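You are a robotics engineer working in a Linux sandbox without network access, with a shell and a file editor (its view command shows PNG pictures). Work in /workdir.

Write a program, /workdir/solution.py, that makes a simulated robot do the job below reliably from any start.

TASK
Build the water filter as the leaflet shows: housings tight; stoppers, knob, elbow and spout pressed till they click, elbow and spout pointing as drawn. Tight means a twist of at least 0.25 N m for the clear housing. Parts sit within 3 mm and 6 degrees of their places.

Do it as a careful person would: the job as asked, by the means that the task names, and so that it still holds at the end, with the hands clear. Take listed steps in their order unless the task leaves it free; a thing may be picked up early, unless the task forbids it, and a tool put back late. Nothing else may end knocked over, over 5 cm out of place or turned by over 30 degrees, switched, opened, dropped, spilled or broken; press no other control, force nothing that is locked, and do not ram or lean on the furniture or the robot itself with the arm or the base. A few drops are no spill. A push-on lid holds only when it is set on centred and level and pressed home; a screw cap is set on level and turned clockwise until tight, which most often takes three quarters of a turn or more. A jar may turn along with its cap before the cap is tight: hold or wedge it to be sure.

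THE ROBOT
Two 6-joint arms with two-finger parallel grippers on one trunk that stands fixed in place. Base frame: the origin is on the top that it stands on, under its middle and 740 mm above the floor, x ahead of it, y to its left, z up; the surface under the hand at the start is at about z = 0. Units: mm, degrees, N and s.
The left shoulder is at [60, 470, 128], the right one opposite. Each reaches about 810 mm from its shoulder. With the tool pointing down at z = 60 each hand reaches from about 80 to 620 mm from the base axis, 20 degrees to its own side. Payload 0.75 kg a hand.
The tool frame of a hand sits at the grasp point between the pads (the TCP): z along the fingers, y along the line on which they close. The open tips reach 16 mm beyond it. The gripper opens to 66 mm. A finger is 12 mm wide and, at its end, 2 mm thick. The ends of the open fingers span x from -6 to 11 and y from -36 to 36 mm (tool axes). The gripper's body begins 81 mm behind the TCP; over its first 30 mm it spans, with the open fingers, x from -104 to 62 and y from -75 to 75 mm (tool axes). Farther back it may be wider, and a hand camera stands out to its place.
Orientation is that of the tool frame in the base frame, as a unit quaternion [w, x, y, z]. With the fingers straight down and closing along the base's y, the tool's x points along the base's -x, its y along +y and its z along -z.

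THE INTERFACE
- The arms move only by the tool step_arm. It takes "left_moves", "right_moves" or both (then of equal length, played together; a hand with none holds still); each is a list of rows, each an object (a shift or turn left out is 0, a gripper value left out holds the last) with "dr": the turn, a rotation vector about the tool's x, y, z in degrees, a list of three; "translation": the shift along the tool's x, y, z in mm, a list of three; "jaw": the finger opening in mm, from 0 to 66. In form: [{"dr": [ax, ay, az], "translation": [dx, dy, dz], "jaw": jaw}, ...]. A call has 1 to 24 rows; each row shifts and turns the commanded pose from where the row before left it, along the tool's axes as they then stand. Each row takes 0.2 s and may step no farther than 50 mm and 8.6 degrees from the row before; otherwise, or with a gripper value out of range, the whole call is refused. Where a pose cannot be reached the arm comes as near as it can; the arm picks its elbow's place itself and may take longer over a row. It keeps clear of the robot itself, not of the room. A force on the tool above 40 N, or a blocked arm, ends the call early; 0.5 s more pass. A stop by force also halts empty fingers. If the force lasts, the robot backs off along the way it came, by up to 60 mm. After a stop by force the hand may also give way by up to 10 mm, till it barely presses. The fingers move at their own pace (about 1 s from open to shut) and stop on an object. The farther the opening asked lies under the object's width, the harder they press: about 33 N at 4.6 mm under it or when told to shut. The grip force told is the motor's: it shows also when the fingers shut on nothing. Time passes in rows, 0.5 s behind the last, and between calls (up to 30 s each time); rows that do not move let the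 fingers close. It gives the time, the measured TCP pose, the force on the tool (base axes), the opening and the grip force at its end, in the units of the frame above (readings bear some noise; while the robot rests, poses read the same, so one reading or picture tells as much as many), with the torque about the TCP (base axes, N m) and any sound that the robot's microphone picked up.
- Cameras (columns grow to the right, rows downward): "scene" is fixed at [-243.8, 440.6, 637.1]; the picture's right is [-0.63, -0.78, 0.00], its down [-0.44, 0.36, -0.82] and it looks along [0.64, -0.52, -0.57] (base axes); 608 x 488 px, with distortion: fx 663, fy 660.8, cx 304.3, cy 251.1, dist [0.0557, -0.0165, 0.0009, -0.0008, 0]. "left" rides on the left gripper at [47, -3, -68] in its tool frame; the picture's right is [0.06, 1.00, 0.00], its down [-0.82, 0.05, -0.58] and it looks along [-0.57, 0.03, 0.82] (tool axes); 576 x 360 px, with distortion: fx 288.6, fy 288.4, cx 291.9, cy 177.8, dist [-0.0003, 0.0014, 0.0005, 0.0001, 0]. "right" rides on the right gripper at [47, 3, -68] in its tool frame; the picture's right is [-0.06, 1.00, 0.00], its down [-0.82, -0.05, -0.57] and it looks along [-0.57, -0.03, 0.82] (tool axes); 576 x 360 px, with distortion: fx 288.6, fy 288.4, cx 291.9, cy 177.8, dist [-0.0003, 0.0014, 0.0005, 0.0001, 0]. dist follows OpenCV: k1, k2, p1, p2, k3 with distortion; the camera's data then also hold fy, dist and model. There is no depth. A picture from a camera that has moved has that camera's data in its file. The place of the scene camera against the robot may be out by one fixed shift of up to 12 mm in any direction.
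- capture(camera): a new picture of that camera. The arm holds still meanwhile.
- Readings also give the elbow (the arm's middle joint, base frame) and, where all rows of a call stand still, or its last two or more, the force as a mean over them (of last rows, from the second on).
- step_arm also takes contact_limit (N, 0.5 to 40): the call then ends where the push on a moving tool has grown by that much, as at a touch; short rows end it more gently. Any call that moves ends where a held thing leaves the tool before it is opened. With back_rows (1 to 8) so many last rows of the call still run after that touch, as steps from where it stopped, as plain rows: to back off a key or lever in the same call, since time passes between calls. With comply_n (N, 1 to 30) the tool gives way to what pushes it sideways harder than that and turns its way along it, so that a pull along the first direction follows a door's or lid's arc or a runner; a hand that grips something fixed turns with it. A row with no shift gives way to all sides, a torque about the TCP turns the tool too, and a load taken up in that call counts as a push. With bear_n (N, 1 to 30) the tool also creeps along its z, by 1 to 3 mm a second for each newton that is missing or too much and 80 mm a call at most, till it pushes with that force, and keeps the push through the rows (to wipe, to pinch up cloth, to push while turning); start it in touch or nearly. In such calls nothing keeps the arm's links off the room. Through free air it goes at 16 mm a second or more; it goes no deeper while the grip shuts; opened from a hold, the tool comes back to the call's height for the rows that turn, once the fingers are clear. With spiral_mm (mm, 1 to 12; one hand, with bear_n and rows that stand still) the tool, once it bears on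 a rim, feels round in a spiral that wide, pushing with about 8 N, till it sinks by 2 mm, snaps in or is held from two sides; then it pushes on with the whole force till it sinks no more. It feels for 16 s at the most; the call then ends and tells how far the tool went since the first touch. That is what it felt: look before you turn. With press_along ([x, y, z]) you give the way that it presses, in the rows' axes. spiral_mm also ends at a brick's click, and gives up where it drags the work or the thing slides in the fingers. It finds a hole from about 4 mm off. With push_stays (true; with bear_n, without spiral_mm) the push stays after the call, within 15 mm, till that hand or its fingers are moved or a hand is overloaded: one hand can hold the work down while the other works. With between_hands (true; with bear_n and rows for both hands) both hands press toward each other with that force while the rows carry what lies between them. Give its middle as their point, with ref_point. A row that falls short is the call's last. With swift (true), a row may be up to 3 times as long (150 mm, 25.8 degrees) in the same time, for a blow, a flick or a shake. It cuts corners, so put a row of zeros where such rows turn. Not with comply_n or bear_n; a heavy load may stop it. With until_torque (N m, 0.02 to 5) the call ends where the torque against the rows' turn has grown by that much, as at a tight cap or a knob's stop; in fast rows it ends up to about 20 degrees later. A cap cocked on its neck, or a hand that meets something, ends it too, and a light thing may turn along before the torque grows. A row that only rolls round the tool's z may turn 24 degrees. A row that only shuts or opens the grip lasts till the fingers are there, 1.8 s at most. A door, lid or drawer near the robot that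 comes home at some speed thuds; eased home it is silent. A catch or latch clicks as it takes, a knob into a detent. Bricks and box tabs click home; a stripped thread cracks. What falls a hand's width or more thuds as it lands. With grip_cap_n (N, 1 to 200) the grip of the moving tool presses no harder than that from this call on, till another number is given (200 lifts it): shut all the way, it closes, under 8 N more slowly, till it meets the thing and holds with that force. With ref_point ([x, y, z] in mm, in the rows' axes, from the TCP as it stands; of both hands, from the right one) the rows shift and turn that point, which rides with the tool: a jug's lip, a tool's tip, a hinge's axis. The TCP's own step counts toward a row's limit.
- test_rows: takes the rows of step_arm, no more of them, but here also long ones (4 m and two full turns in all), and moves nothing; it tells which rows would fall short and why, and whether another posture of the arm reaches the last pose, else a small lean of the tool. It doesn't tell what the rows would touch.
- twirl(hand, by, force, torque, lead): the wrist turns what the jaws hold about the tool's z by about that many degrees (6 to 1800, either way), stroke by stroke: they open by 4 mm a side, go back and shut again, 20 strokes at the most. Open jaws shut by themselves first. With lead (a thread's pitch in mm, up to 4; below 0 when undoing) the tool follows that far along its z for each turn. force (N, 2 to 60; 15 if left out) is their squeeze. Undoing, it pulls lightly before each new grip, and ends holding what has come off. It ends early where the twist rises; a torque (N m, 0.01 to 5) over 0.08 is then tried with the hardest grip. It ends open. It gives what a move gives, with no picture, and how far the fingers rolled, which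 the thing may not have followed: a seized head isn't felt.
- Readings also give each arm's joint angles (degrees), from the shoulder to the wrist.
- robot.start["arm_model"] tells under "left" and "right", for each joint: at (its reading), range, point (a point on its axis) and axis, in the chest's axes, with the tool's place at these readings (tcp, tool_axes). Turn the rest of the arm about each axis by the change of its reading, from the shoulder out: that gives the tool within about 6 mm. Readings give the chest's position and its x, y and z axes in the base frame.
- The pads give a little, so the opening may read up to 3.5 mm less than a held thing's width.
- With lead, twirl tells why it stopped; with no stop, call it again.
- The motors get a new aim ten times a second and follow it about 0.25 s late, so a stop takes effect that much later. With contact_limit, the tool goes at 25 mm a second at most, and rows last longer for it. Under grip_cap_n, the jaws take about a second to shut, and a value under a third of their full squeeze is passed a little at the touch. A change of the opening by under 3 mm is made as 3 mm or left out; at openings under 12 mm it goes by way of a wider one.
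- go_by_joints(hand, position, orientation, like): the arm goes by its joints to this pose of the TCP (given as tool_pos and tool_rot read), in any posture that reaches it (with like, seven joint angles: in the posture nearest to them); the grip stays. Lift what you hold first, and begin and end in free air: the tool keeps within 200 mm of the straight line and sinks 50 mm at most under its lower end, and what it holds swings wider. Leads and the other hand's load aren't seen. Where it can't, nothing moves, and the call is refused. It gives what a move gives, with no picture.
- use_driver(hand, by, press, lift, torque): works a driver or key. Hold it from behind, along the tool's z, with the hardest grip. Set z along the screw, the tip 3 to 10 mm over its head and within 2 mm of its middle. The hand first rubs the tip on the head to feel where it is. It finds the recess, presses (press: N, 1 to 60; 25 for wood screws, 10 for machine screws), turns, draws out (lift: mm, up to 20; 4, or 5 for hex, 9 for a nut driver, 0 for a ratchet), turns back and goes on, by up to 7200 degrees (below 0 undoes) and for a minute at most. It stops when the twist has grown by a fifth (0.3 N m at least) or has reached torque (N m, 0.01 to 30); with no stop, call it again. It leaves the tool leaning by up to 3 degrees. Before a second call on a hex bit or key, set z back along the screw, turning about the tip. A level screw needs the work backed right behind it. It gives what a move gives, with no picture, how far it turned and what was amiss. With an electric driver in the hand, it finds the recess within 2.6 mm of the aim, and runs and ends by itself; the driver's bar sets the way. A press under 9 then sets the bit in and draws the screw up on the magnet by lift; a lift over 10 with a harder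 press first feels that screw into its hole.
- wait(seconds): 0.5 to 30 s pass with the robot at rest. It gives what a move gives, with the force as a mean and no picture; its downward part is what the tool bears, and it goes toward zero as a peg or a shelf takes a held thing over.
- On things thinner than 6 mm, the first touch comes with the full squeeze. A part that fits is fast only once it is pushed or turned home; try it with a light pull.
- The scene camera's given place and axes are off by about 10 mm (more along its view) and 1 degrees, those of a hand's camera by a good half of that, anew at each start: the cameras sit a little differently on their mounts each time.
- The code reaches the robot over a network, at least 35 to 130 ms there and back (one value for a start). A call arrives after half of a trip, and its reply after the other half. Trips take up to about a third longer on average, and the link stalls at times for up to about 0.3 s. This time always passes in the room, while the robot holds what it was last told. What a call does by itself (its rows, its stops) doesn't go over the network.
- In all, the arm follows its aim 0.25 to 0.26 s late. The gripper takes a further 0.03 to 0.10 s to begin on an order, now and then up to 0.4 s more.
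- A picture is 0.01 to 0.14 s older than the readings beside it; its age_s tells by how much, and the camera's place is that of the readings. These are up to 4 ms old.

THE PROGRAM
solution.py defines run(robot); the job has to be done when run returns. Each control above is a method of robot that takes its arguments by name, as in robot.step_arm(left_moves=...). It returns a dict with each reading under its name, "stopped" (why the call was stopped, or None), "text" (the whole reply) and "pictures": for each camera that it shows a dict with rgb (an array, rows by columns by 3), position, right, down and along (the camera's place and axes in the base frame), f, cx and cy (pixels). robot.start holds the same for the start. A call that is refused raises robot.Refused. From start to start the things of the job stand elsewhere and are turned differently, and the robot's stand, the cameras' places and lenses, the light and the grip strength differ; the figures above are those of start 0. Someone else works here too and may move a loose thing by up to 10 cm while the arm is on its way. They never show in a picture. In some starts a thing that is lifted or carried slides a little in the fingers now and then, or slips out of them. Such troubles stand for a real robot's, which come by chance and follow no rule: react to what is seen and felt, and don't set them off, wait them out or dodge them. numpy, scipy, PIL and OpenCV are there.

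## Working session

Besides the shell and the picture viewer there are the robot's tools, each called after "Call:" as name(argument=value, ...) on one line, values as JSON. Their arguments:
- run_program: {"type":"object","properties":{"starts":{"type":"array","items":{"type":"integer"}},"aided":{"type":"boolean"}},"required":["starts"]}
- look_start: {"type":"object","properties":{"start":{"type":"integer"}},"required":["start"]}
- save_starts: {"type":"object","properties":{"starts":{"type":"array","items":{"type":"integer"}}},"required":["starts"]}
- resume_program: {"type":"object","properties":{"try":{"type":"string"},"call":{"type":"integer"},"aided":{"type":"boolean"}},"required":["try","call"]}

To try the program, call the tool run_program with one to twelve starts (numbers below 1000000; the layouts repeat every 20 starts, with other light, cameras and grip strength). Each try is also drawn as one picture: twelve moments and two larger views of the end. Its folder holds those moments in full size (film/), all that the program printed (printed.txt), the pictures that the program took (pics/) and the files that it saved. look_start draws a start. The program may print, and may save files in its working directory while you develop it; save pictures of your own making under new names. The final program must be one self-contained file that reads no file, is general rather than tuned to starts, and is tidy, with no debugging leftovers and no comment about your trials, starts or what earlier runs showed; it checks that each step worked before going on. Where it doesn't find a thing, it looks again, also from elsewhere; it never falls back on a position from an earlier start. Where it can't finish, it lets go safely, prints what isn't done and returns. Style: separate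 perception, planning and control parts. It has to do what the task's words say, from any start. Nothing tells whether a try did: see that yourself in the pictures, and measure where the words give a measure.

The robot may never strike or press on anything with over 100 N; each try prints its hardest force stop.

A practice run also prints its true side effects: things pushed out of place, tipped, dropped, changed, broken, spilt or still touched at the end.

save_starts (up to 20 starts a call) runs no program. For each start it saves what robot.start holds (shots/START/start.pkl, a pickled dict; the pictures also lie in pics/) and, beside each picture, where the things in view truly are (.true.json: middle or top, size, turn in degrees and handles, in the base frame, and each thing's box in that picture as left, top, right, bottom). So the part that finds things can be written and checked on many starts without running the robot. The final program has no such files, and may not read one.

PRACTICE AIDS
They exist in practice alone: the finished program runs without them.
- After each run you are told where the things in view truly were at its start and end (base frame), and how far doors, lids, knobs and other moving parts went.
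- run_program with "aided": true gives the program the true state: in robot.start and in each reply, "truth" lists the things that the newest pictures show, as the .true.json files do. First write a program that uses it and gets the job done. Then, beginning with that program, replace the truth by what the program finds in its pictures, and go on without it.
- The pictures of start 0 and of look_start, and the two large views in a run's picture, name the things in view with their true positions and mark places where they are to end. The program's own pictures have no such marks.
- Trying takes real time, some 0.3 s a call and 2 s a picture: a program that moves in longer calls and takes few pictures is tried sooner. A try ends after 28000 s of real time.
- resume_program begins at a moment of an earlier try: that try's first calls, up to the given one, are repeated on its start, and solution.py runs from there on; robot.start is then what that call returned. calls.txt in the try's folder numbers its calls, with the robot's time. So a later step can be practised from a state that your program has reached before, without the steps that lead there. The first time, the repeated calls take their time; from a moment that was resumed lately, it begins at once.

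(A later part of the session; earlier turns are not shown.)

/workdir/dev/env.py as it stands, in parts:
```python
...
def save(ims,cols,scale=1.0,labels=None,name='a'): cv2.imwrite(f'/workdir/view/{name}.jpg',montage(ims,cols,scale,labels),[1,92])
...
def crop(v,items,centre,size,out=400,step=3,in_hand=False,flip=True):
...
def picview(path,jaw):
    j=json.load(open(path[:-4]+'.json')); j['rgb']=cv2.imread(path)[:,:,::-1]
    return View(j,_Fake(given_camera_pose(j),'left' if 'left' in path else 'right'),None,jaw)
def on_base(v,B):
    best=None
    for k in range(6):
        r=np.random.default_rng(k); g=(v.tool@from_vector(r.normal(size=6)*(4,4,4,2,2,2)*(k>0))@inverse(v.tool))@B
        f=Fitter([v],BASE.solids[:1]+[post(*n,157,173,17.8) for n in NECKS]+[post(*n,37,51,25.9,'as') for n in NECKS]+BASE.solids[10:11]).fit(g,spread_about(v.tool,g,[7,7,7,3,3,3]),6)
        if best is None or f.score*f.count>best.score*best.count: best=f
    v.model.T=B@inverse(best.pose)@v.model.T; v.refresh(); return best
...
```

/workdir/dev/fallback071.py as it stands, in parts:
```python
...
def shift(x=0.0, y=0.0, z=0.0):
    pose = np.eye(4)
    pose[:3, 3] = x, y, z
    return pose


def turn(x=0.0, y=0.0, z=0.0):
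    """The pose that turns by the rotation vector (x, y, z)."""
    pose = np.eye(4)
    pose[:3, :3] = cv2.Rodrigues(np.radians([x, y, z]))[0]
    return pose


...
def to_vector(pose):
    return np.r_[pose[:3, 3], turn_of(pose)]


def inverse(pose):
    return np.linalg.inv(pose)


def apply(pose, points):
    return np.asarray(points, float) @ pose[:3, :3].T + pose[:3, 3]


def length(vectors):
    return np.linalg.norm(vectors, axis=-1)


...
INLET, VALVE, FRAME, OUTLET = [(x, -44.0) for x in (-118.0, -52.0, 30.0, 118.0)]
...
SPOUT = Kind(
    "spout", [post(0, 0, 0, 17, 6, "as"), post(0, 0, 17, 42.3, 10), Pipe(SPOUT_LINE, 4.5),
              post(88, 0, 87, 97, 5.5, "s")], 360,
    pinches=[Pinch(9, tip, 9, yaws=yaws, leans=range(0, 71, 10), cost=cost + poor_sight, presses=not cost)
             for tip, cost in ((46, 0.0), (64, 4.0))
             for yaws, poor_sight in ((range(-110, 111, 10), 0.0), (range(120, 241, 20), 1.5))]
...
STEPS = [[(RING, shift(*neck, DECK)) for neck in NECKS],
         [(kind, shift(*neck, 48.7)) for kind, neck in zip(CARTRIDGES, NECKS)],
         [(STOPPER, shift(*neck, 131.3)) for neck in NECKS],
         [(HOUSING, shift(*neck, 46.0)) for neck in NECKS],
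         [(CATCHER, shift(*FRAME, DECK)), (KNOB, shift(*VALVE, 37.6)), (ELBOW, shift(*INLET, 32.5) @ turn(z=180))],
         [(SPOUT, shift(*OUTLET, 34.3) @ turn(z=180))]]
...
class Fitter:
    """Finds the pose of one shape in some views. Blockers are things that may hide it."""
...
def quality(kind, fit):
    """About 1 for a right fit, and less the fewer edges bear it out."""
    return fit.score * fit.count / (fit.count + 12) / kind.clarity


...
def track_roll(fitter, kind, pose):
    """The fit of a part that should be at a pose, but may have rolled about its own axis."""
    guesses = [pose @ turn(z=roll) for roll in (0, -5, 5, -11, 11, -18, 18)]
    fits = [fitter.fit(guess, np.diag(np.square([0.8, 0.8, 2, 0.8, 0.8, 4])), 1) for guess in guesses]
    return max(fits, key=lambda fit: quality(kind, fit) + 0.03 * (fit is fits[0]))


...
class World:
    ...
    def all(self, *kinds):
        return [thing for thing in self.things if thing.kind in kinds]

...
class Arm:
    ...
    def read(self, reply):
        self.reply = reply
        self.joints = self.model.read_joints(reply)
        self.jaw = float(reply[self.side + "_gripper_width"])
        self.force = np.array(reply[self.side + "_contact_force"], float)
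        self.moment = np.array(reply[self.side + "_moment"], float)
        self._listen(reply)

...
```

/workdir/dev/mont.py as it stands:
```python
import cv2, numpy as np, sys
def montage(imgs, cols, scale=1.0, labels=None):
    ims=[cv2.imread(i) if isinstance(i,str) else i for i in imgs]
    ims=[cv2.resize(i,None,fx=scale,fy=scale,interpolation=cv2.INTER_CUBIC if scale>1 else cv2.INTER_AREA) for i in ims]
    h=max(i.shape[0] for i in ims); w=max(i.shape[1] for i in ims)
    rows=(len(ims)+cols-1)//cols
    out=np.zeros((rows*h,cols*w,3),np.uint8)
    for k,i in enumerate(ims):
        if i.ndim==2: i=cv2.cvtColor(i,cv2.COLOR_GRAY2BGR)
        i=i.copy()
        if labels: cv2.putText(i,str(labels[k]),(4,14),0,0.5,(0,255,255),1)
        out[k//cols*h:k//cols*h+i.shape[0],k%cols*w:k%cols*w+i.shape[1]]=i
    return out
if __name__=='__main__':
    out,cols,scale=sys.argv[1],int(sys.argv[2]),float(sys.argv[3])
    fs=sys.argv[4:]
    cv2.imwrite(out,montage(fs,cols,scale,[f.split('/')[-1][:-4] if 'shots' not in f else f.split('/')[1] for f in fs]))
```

View /workdir/view/b.jpg

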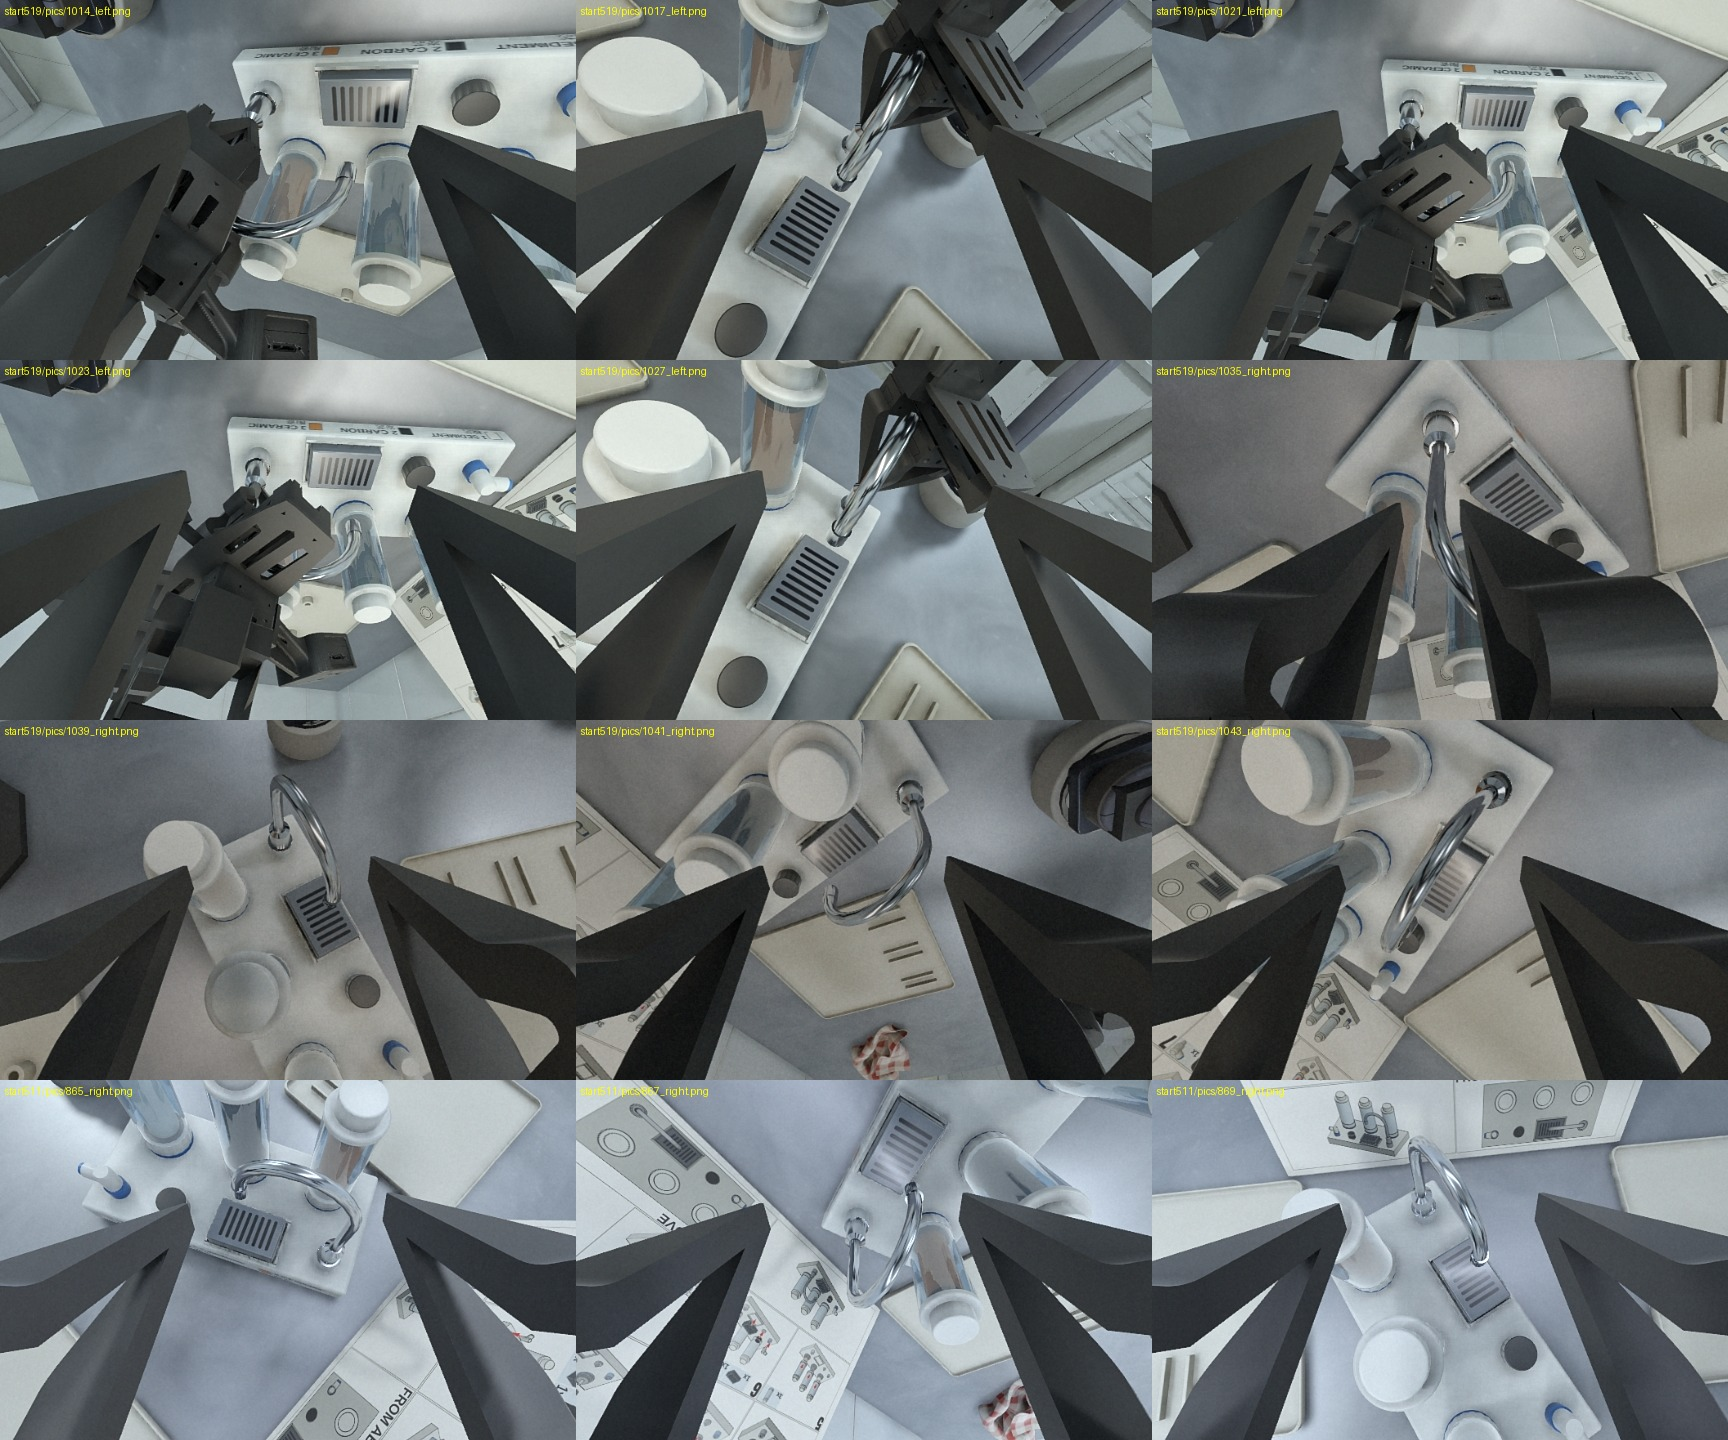

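```bash
cd /workdir && grep -hv "step_arm$\|capture$" runs/072_start51?/calls.txt | head -5; cat > /tmp/v.py <<'E'
exec(open('/workdir/dev/env.py').read())
from PIL import Image, ImageDraw
B=shift(297,-83,0)@turn(z=15)
for yaw in (15,-165):
    B=shift(297,-83,0)@turn(z=yaw)
    if length(apply(B,(*FRAME,0))[:2]-(257,-47))<5: break
vs=[picview(f'runs/072_start519/pics/{n}_right.png',66.0) for n in (1039,1041,1043)]
print([round(on_base(v,B).score,2) for v in vs])
seat=B@STEPS[5][0][1]; f=track_roll(Fitter(vs,SPOUT.solids),SPOUT,seat); print('519 spout q',round(quality(SPOUT,f),2),to_vector(inverse(seat)@f.pose))
rows=[]; tops=[]
for s in range(510,520):
    C=[l.split() for l in open(f'runs/072_start{s}/calls.txt') if l[0].isdigit()]
    P=sorted(glob.glob(f'runs/072_start{s}/pics/*.png'),key=lambda p:int(p.split('/')[-1].split('_')[0]))
    caps=[int(c[0]) for c in C if c[3]=='capture']; P=P[len(P)-len(caps):]; T={int(c[0]):float(c[1]) for c in C}
    runs=[]; st=0
    for i in range(1,len(caps)+1):
        if i==len(caps) or caps[i]-caps[i-1]>3: runs.append((st,i-st)); st=i
    long=[(a,n) for a,n in runs if n>=6 and caps[a]>90]
    print(s,[(caps[a],T[caps[a]],n) for a,n in long])
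    k=next(i for i in range(len(P)) if caps[i]>330 and all(caps[j+1]-caps[j]>=3 for j in range(i,i+3)) and 'right' in P[i] and caps[i+1]-caps[i]>22)
    tops.append(P[k])
out=Image.new('RGB',(480*4,300*3))
for i,n in enumerate(tops):
    im=Image.open(n).convert('RGB').resize((480,300)); ImageDraw.Draw(im).text((5,5),n[9:],fill=(255,0,0)); out.paste(im,(480*(i%4),300*(i//4)))
out.save('view/b.jpg',quality=90)
E
python3 /tmp/v.py; cmp solution.py dev/fallback071.py && echo same
```

```text
[0.65, 0.65, 0.72]
519 spout q 1.17 [-0.11  0.07  0.77  0.23 -0.03 -1.4 ]
510 []
511 [(106, 218.7, 12)]
512 [(579, 1000.1, 6), (686, 1179.8, 10)]
513 [(243, 404.9, 6), (710, 1147.1, 9)]
514 [(244, 391.3, 6), (414, 618.6, 7), (770, 1220.9, 10), (853, 1358.5, 6)]
515 []
516 [(643, 1068.2, 6), (819, 1316.3, 6)]
517 [(246, 400.3, 11), (675, 1102.4, 10)]
518 []
519 [(262, 423.8, 9), (756, 1199.7, 10)]
same
```

View /workdir/view/b.jpg

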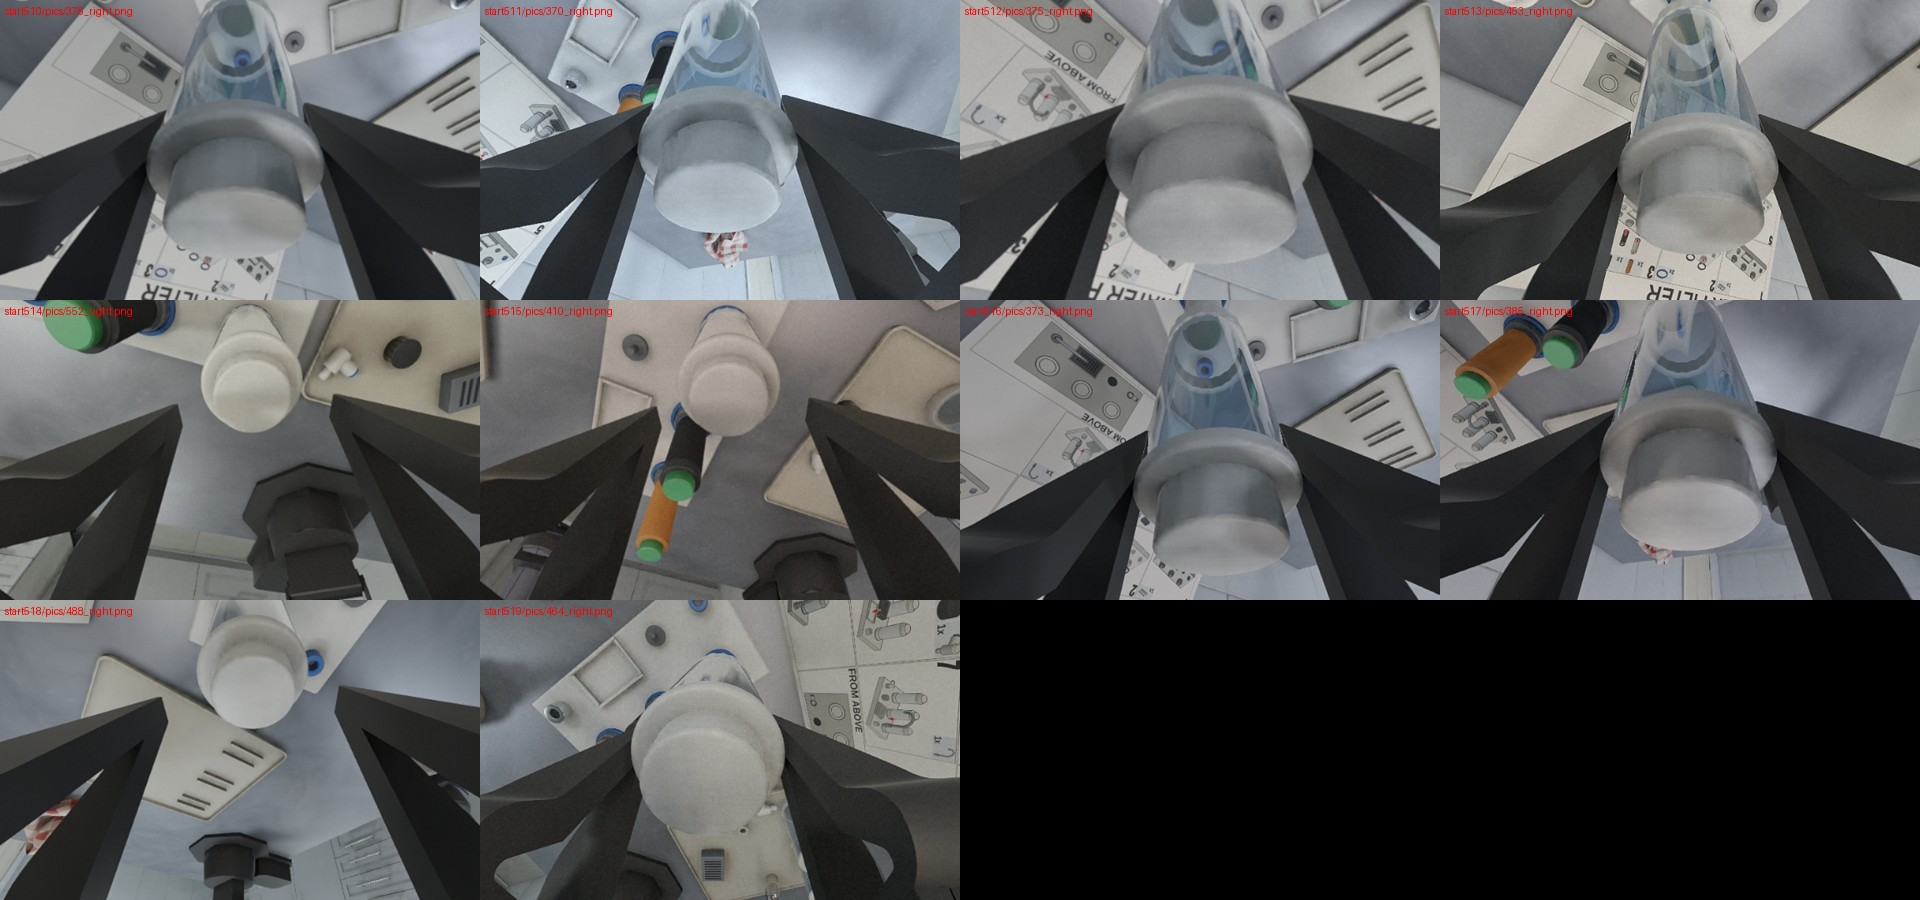

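```bash
cd /workdir && python3 - <<'E'
import glob
from PIL import Image, ImageDraw
EP=[(511,106,12),(512,579,6),(513,243,6),(514,244,6),(514,414,7),(514,853,6),(516,643,6),(516,819,6),(517,246,11),(519,262,9)]
out=Image.new('RGB',(320*6,200*len(EP)))
for r,(s,c,n) in enumerate(EP):
    C=[l.split() for l in open(f'runs/072_start{s}/calls.txt') if l[0].isdigit()]
    P=sorted(glob.glob(f'runs/072_start{s}/pics/*.png'),key=lambda p:int(p.split('/')[-1].split('_')[0]))
    caps=[int(x[0]) for x in C if x[3]=='capture']; P=P[len(P)-len(caps):]; a=caps.index(c)
    for j,k in enumerate((a-2,a-1,a,a+2,a+n-1,a+n)):
        im=Image.open(P[k]).convert('RGB').resize((320,200)); ImageDraw.Draw(im).text((4,4),f'{s} call {caps[k]}',fill=(255,0,0)); out.paste(im,(320*j,200*r))
out.save('view/c.jpg',quality=90)
E
```

```text
(no output)
```

View /workdir/view/c.jpg

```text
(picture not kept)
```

```bash
cd /workdir && python3 - <<'E'
import glob, json, numpy as np, cv2
from PIL import Image, ImageDraw
D={510:[(410,-122),(328,-74),(246,-26)],511:[(189,-4),(275,37),(361,77)],512:[(382,-101),(288,-85),(195,-70)],513:[(444,-193),(350,-180),(256,-167)],
514:[(311,-290),(310,-195),(308,-100)],515:[(385,-115),(291,-122),(196,-128)],516:[(392,-156),(307,-116),(220,-75)],517:[(176,21),(271,22),(366,23)],
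518:[(381,-38),(401,-131),(422,-224)],519:[(397,-92),(305,-116),(214,-140)]}
out=Image.new('RGB',(180*10,180*3))
for c,(s,pts) in enumerate(D.items()):
    P=sorted(glob.glob(f'runs/072_start{s}/pics/*.png'),key=lambda p:int(p.split('/')[-1].split('_')[0]))
    for r,pt in enumerate(pts):
        best=None
        for p in P:
            j=json.load(open(p[:-4]+'.json')); d=np.array([*pt,145.])-j['position']; z=d@j['along']
            if not 60<z<150: continue
            u,v=j['cx']+j['f']*(d@j['right'])/z,j['cy']+j['f']*(d@j['down'])/z
            if abs(u-290)>75 or abs(v-160)>95: continue
            im=Image.open(p).convert('RGB').crop((200,50,380,230)); h=cv2.cvtColor(np.array(im),cv2.COLOR_RGB2HSV)
            if ((abs(h[...,0].astype(int)-68)<18)&(h[...,1]>70)).sum()>1800: best=(im,p)
        if best: ImageDraw.Draw(best[0]).text((3,3),f"{s} {best[1].split('/')[-1][:-4]}",fill=(255,0,0)); out.paste(best[0],(180*c,180*r))
out.save('view/b.jpg',quality=92)
E
```

```text
(no output)
```

```bash
cd /workdir && cmp solution.py dev/fallback071.py && echo same && wc -l solution.py && python -c "import ast;ast.parse(open('solution.py').read());print('parses')" && grep -nE "open\(|pickle|np\.load|imread|imwrite|truth|\.save\(" solution.py | head; grep -n "print(" solution.py; grep -niE "#.*(start [0-9]|trial|earlier run|debug)" solution.py | head
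```

```text
same
2708 solution.py
parses
2654:            print(f"The {thing.kind.name} has clicked, but does not point as drawn.")
2706:        print(f"Stopped: {reason}. Not mounted: {left}.")
```

View /workdir/view/b.jpg

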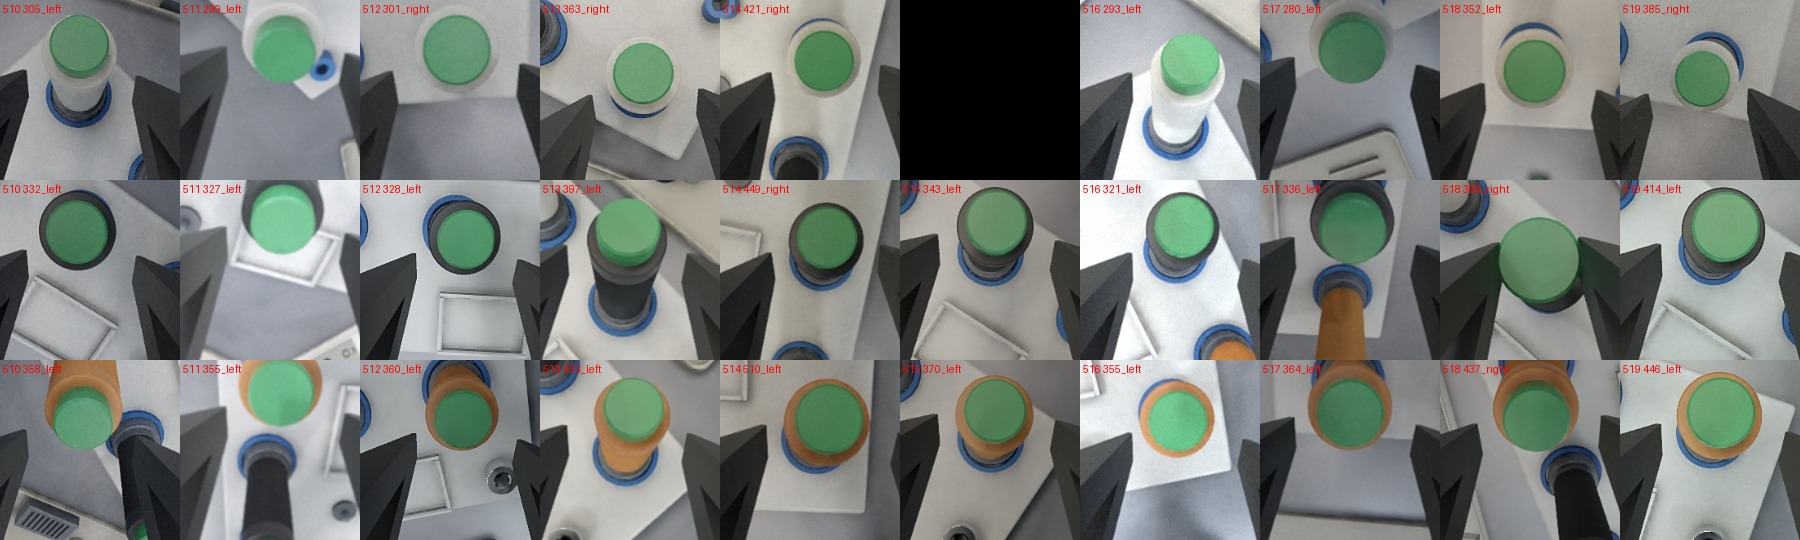

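```bash
cd /workdir && ls; ls -dt */ | head; find . -maxdepth 3 -type d \( -name "*515*" -o -name "*518*" \) | head
```

```text
__pycache__
dev
pics
runs
shots
solution.py
src
start0
view
view/
runs/
__pycache__/
dev/
src/
shots/
pics/
start0/
./runs/072_start518
./runs/072_start515
```

```bash
cd /workdir && for s in 515 518; do echo == $s; ls runs/072_start$s; ls runs/072_start$s/pics | grep -v json | awk -F_ '$1>=285 && $1<=445' | tr '\n' ' '; echo; done; sed -n 300,345p runs/072_start515/calls.txt | cut -c1-170; echo; sed -n 385,415p runs/072_start518/calls.txt | cut -c1-170
```

```text
== 515
calls.txt
film
film.png
pics
printed.txt
solution.py
293_right.png 306_right.png 312_left.png 323_left.png 343_left.png 347_left.png 356_left.png 370_left.png 375_right.png 385_right.png 406_right.png 410_right.png 
== 518
calls.txt
film
film.png
pics
printed.txt
solution.py
287_right.png 298_right.png 317_right.png 321_left.png 323_left.png 325_left.png 330_left.png 338_left.png 352_left.png 357_right.png 368_right.png 384_right.png 388_left.png 397_left.png 409_left.png 413_right.png 422_right.png 437_right.png 441_right.png 
300 485.2 s step_arm
301 486.5 s step_arm
302 487.8 s step_arm
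303 489.1 s step_arm
304 491.9 s step_arm
305 493.0 s step_arm
306 494.8 s step_arm
307 494.9 s capture
308 497.0 s step_arm
309 502.5 s step_arm
310 502.6 s capture
311 503.5 s step_arm
312 504.4 s step_arm
313 505.8 s step_arm
314 506.6 s step_arm
315 507.7 s step_arm
316 508.9 s step_arm
317 514.4 s step_arm
318 515.3 s step_arm
319 515.4 s capture
320 516.7 s step_arm
321 517.5 s step_arm
322 518.5 s step_arm
323 519.4 s step_arm
324 520.2 s step_arm
325 521.1 s step_arm
326 522.1 s step_arm
327 523.2 s step_arm
328 524.4 s step_arm
329 526.2 s step_arm
330 527.3 s step_arm
331 529.1 s step_arm
332 529.2 s capture
333 536.8 s step_arm
334 538.7 s step_arm
335 542.5 s step_arm
336 544.4 s step_arm
337 544.5 s capture
338 545.7 s step_arm
339 546.5 s step_arm
340 549.4 s step_arm
341 550.2 s step_arm
342 551.7 s step_arm
343 553.2 s step_arm
344 558.3 s step_arm
345 559.6 s step_arm

385 638.5 s step_arm
386 639.3 s step_arm
387 640.1 s step_arm
388 640.9 s step_arm
389 641.7 s step_arm
390 642.6 s step_arm
391 643.6 s step_arm
392 644.6 s step_arm
393 645.8 s step_arm
394 646.8 s step_arm
395 648.4 s step_arm
396 648.5 s capture
397 652.9 s step_arm
398 653.7 s step_arm
399 654.9 s step_arm
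400 654.9 s capture
401 655.9 s step_arm
402 657.9 s step_arm
403 658.7 s step_arm
404 660.2 s step_arm
405 661.4 s step_arm
406 662.5 s step_arm
407 663.9 s step_arm
408 667.7 s step_arm
409 667.9 s capture
410 669.1 s step_arm
411 669.9 s step_arm
412 670.7 s step_arm
413 671.5 s step_arm
414 672.2 s step_arm
415 673.0 s step_arm
```

```bash
cd /workdir && python - <<'E'
from PIL import Image, ImageDraw
rows=[(515,['293_right','306_right','312_left','343_left','370_left','375_right','385_right','406_right']),(518,['397_left','409_left','437_right','441_right'])]
t=[(s,n) for s,ns in rows for n in ns]
W,H=480,300
im=Image.new('RGB',(W*4,H*3))
for i,(s,n) in enumerate(t):
    p=Image.open(f'runs/072_start{s}/pics/{n}.png').convert('RGB').resize((W,H))
    ImageDraw.Draw(p).text((4,4),f'{s} {n}',fill=(255,0,0))
    im.paste(p,(W*(i%4),H*(i//4)))
im.save('view/d.jpg',quality=88)
E
ls runs/072_start515/pics | grep -v json | awk -F_ '$1>=240' | tr '\n' ' '; echo; ls runs/072_start518/pics | grep -v json | awk -F_ '$1>=430' | tr '\n' ' '
```

```text
248_left.png 263_left.png 268_left.png 270_left.png 272_left.png 278_right.png 293_right.png 306_right.png 312_left.png 323_left.png 343_left.png 347_left.png 356_left.png 370_left.png 375_right.png 385_right.png 406_right.png 410_right.png 454_right.png 464_right.png 486_right.png 491_right.png 537_right.png 549_right.png 575_right.png 579_right.png 629_right.png 639_right.png 653_right.png 658_right.png 669_right.png 677_right.png 679_right.png 697_right.png 702_right.png 704_right.png 706_right.png 711_right.png 714_right.png 716_right.png 720_right.png 730_right.png 743_right.png 747_right.png 760_right.png 770_right.png 774_right.png 779_right.png 787_right.png 796_right.png 803_right.png 808_right.png 812_right.png 814_right.png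 818_right.png 820_right.png 822_right.png 826_right.png 837_right.png 849_left.png 851_left.png 855_left.png 859_left.png 861_left.png 865_left.png 871_right.png 875_right.png 877_right.png 879_right.png 
437_right.png 441_right.png 451_right.png 476_right.png 480_right.png 482_right.png 484_right.png 488_right.png 555_right.png 566_right.png 591_right.png 594_right.png 640_right.png 651_right.png 674_right.png 678_right.png 725_right.png 737_right.png 750_right.png 755_right.png 765_right.png 782_right.png 787_right.png 790_right.png 792_right.png 796_right.png 799_right.png 801_right.png 806_right.png 821_right.png 830_right.png 834_right.png 839_right.png 848_right.png 865_right.png 871_right.png 874_right.png 876_right.png 880_right.png 882_right.png 884_right.png 888_right.png 897_right.png 909_left.png 913_left.png 915_left.png 920_left.png 923_left.png 925_left.png 933_right.png 937_right.png 939_right.png 941_right.png 
```

View /workdir/view/d.jpg

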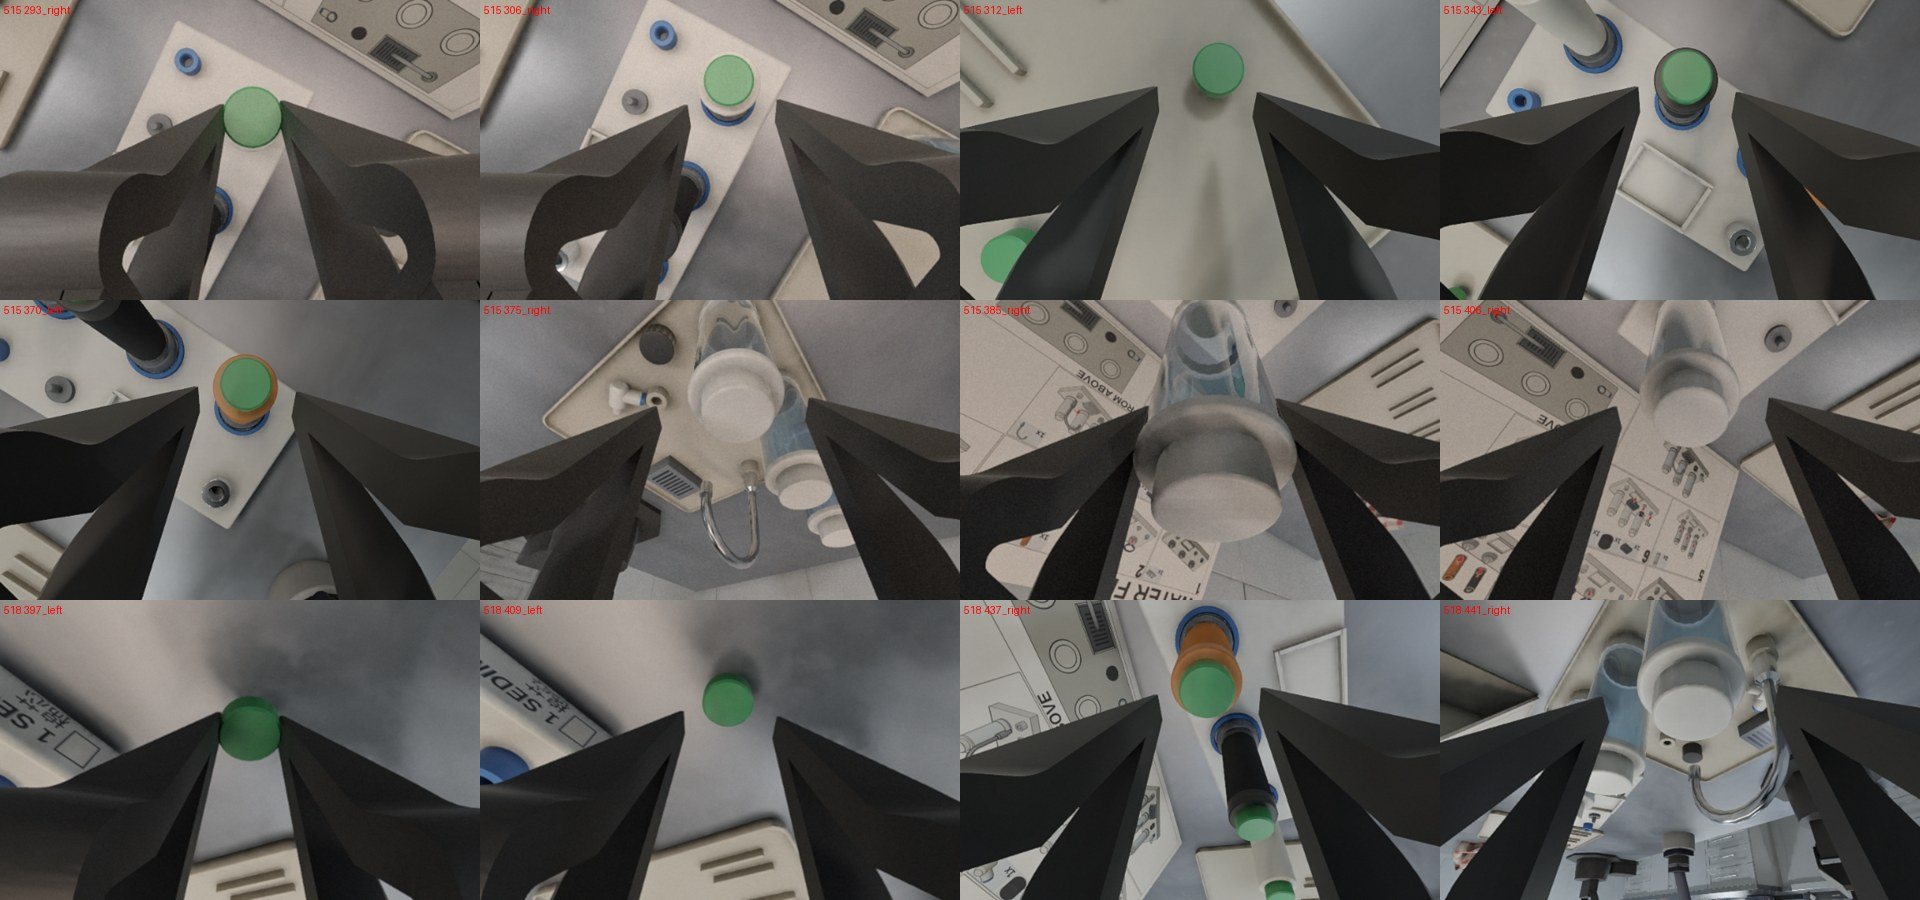

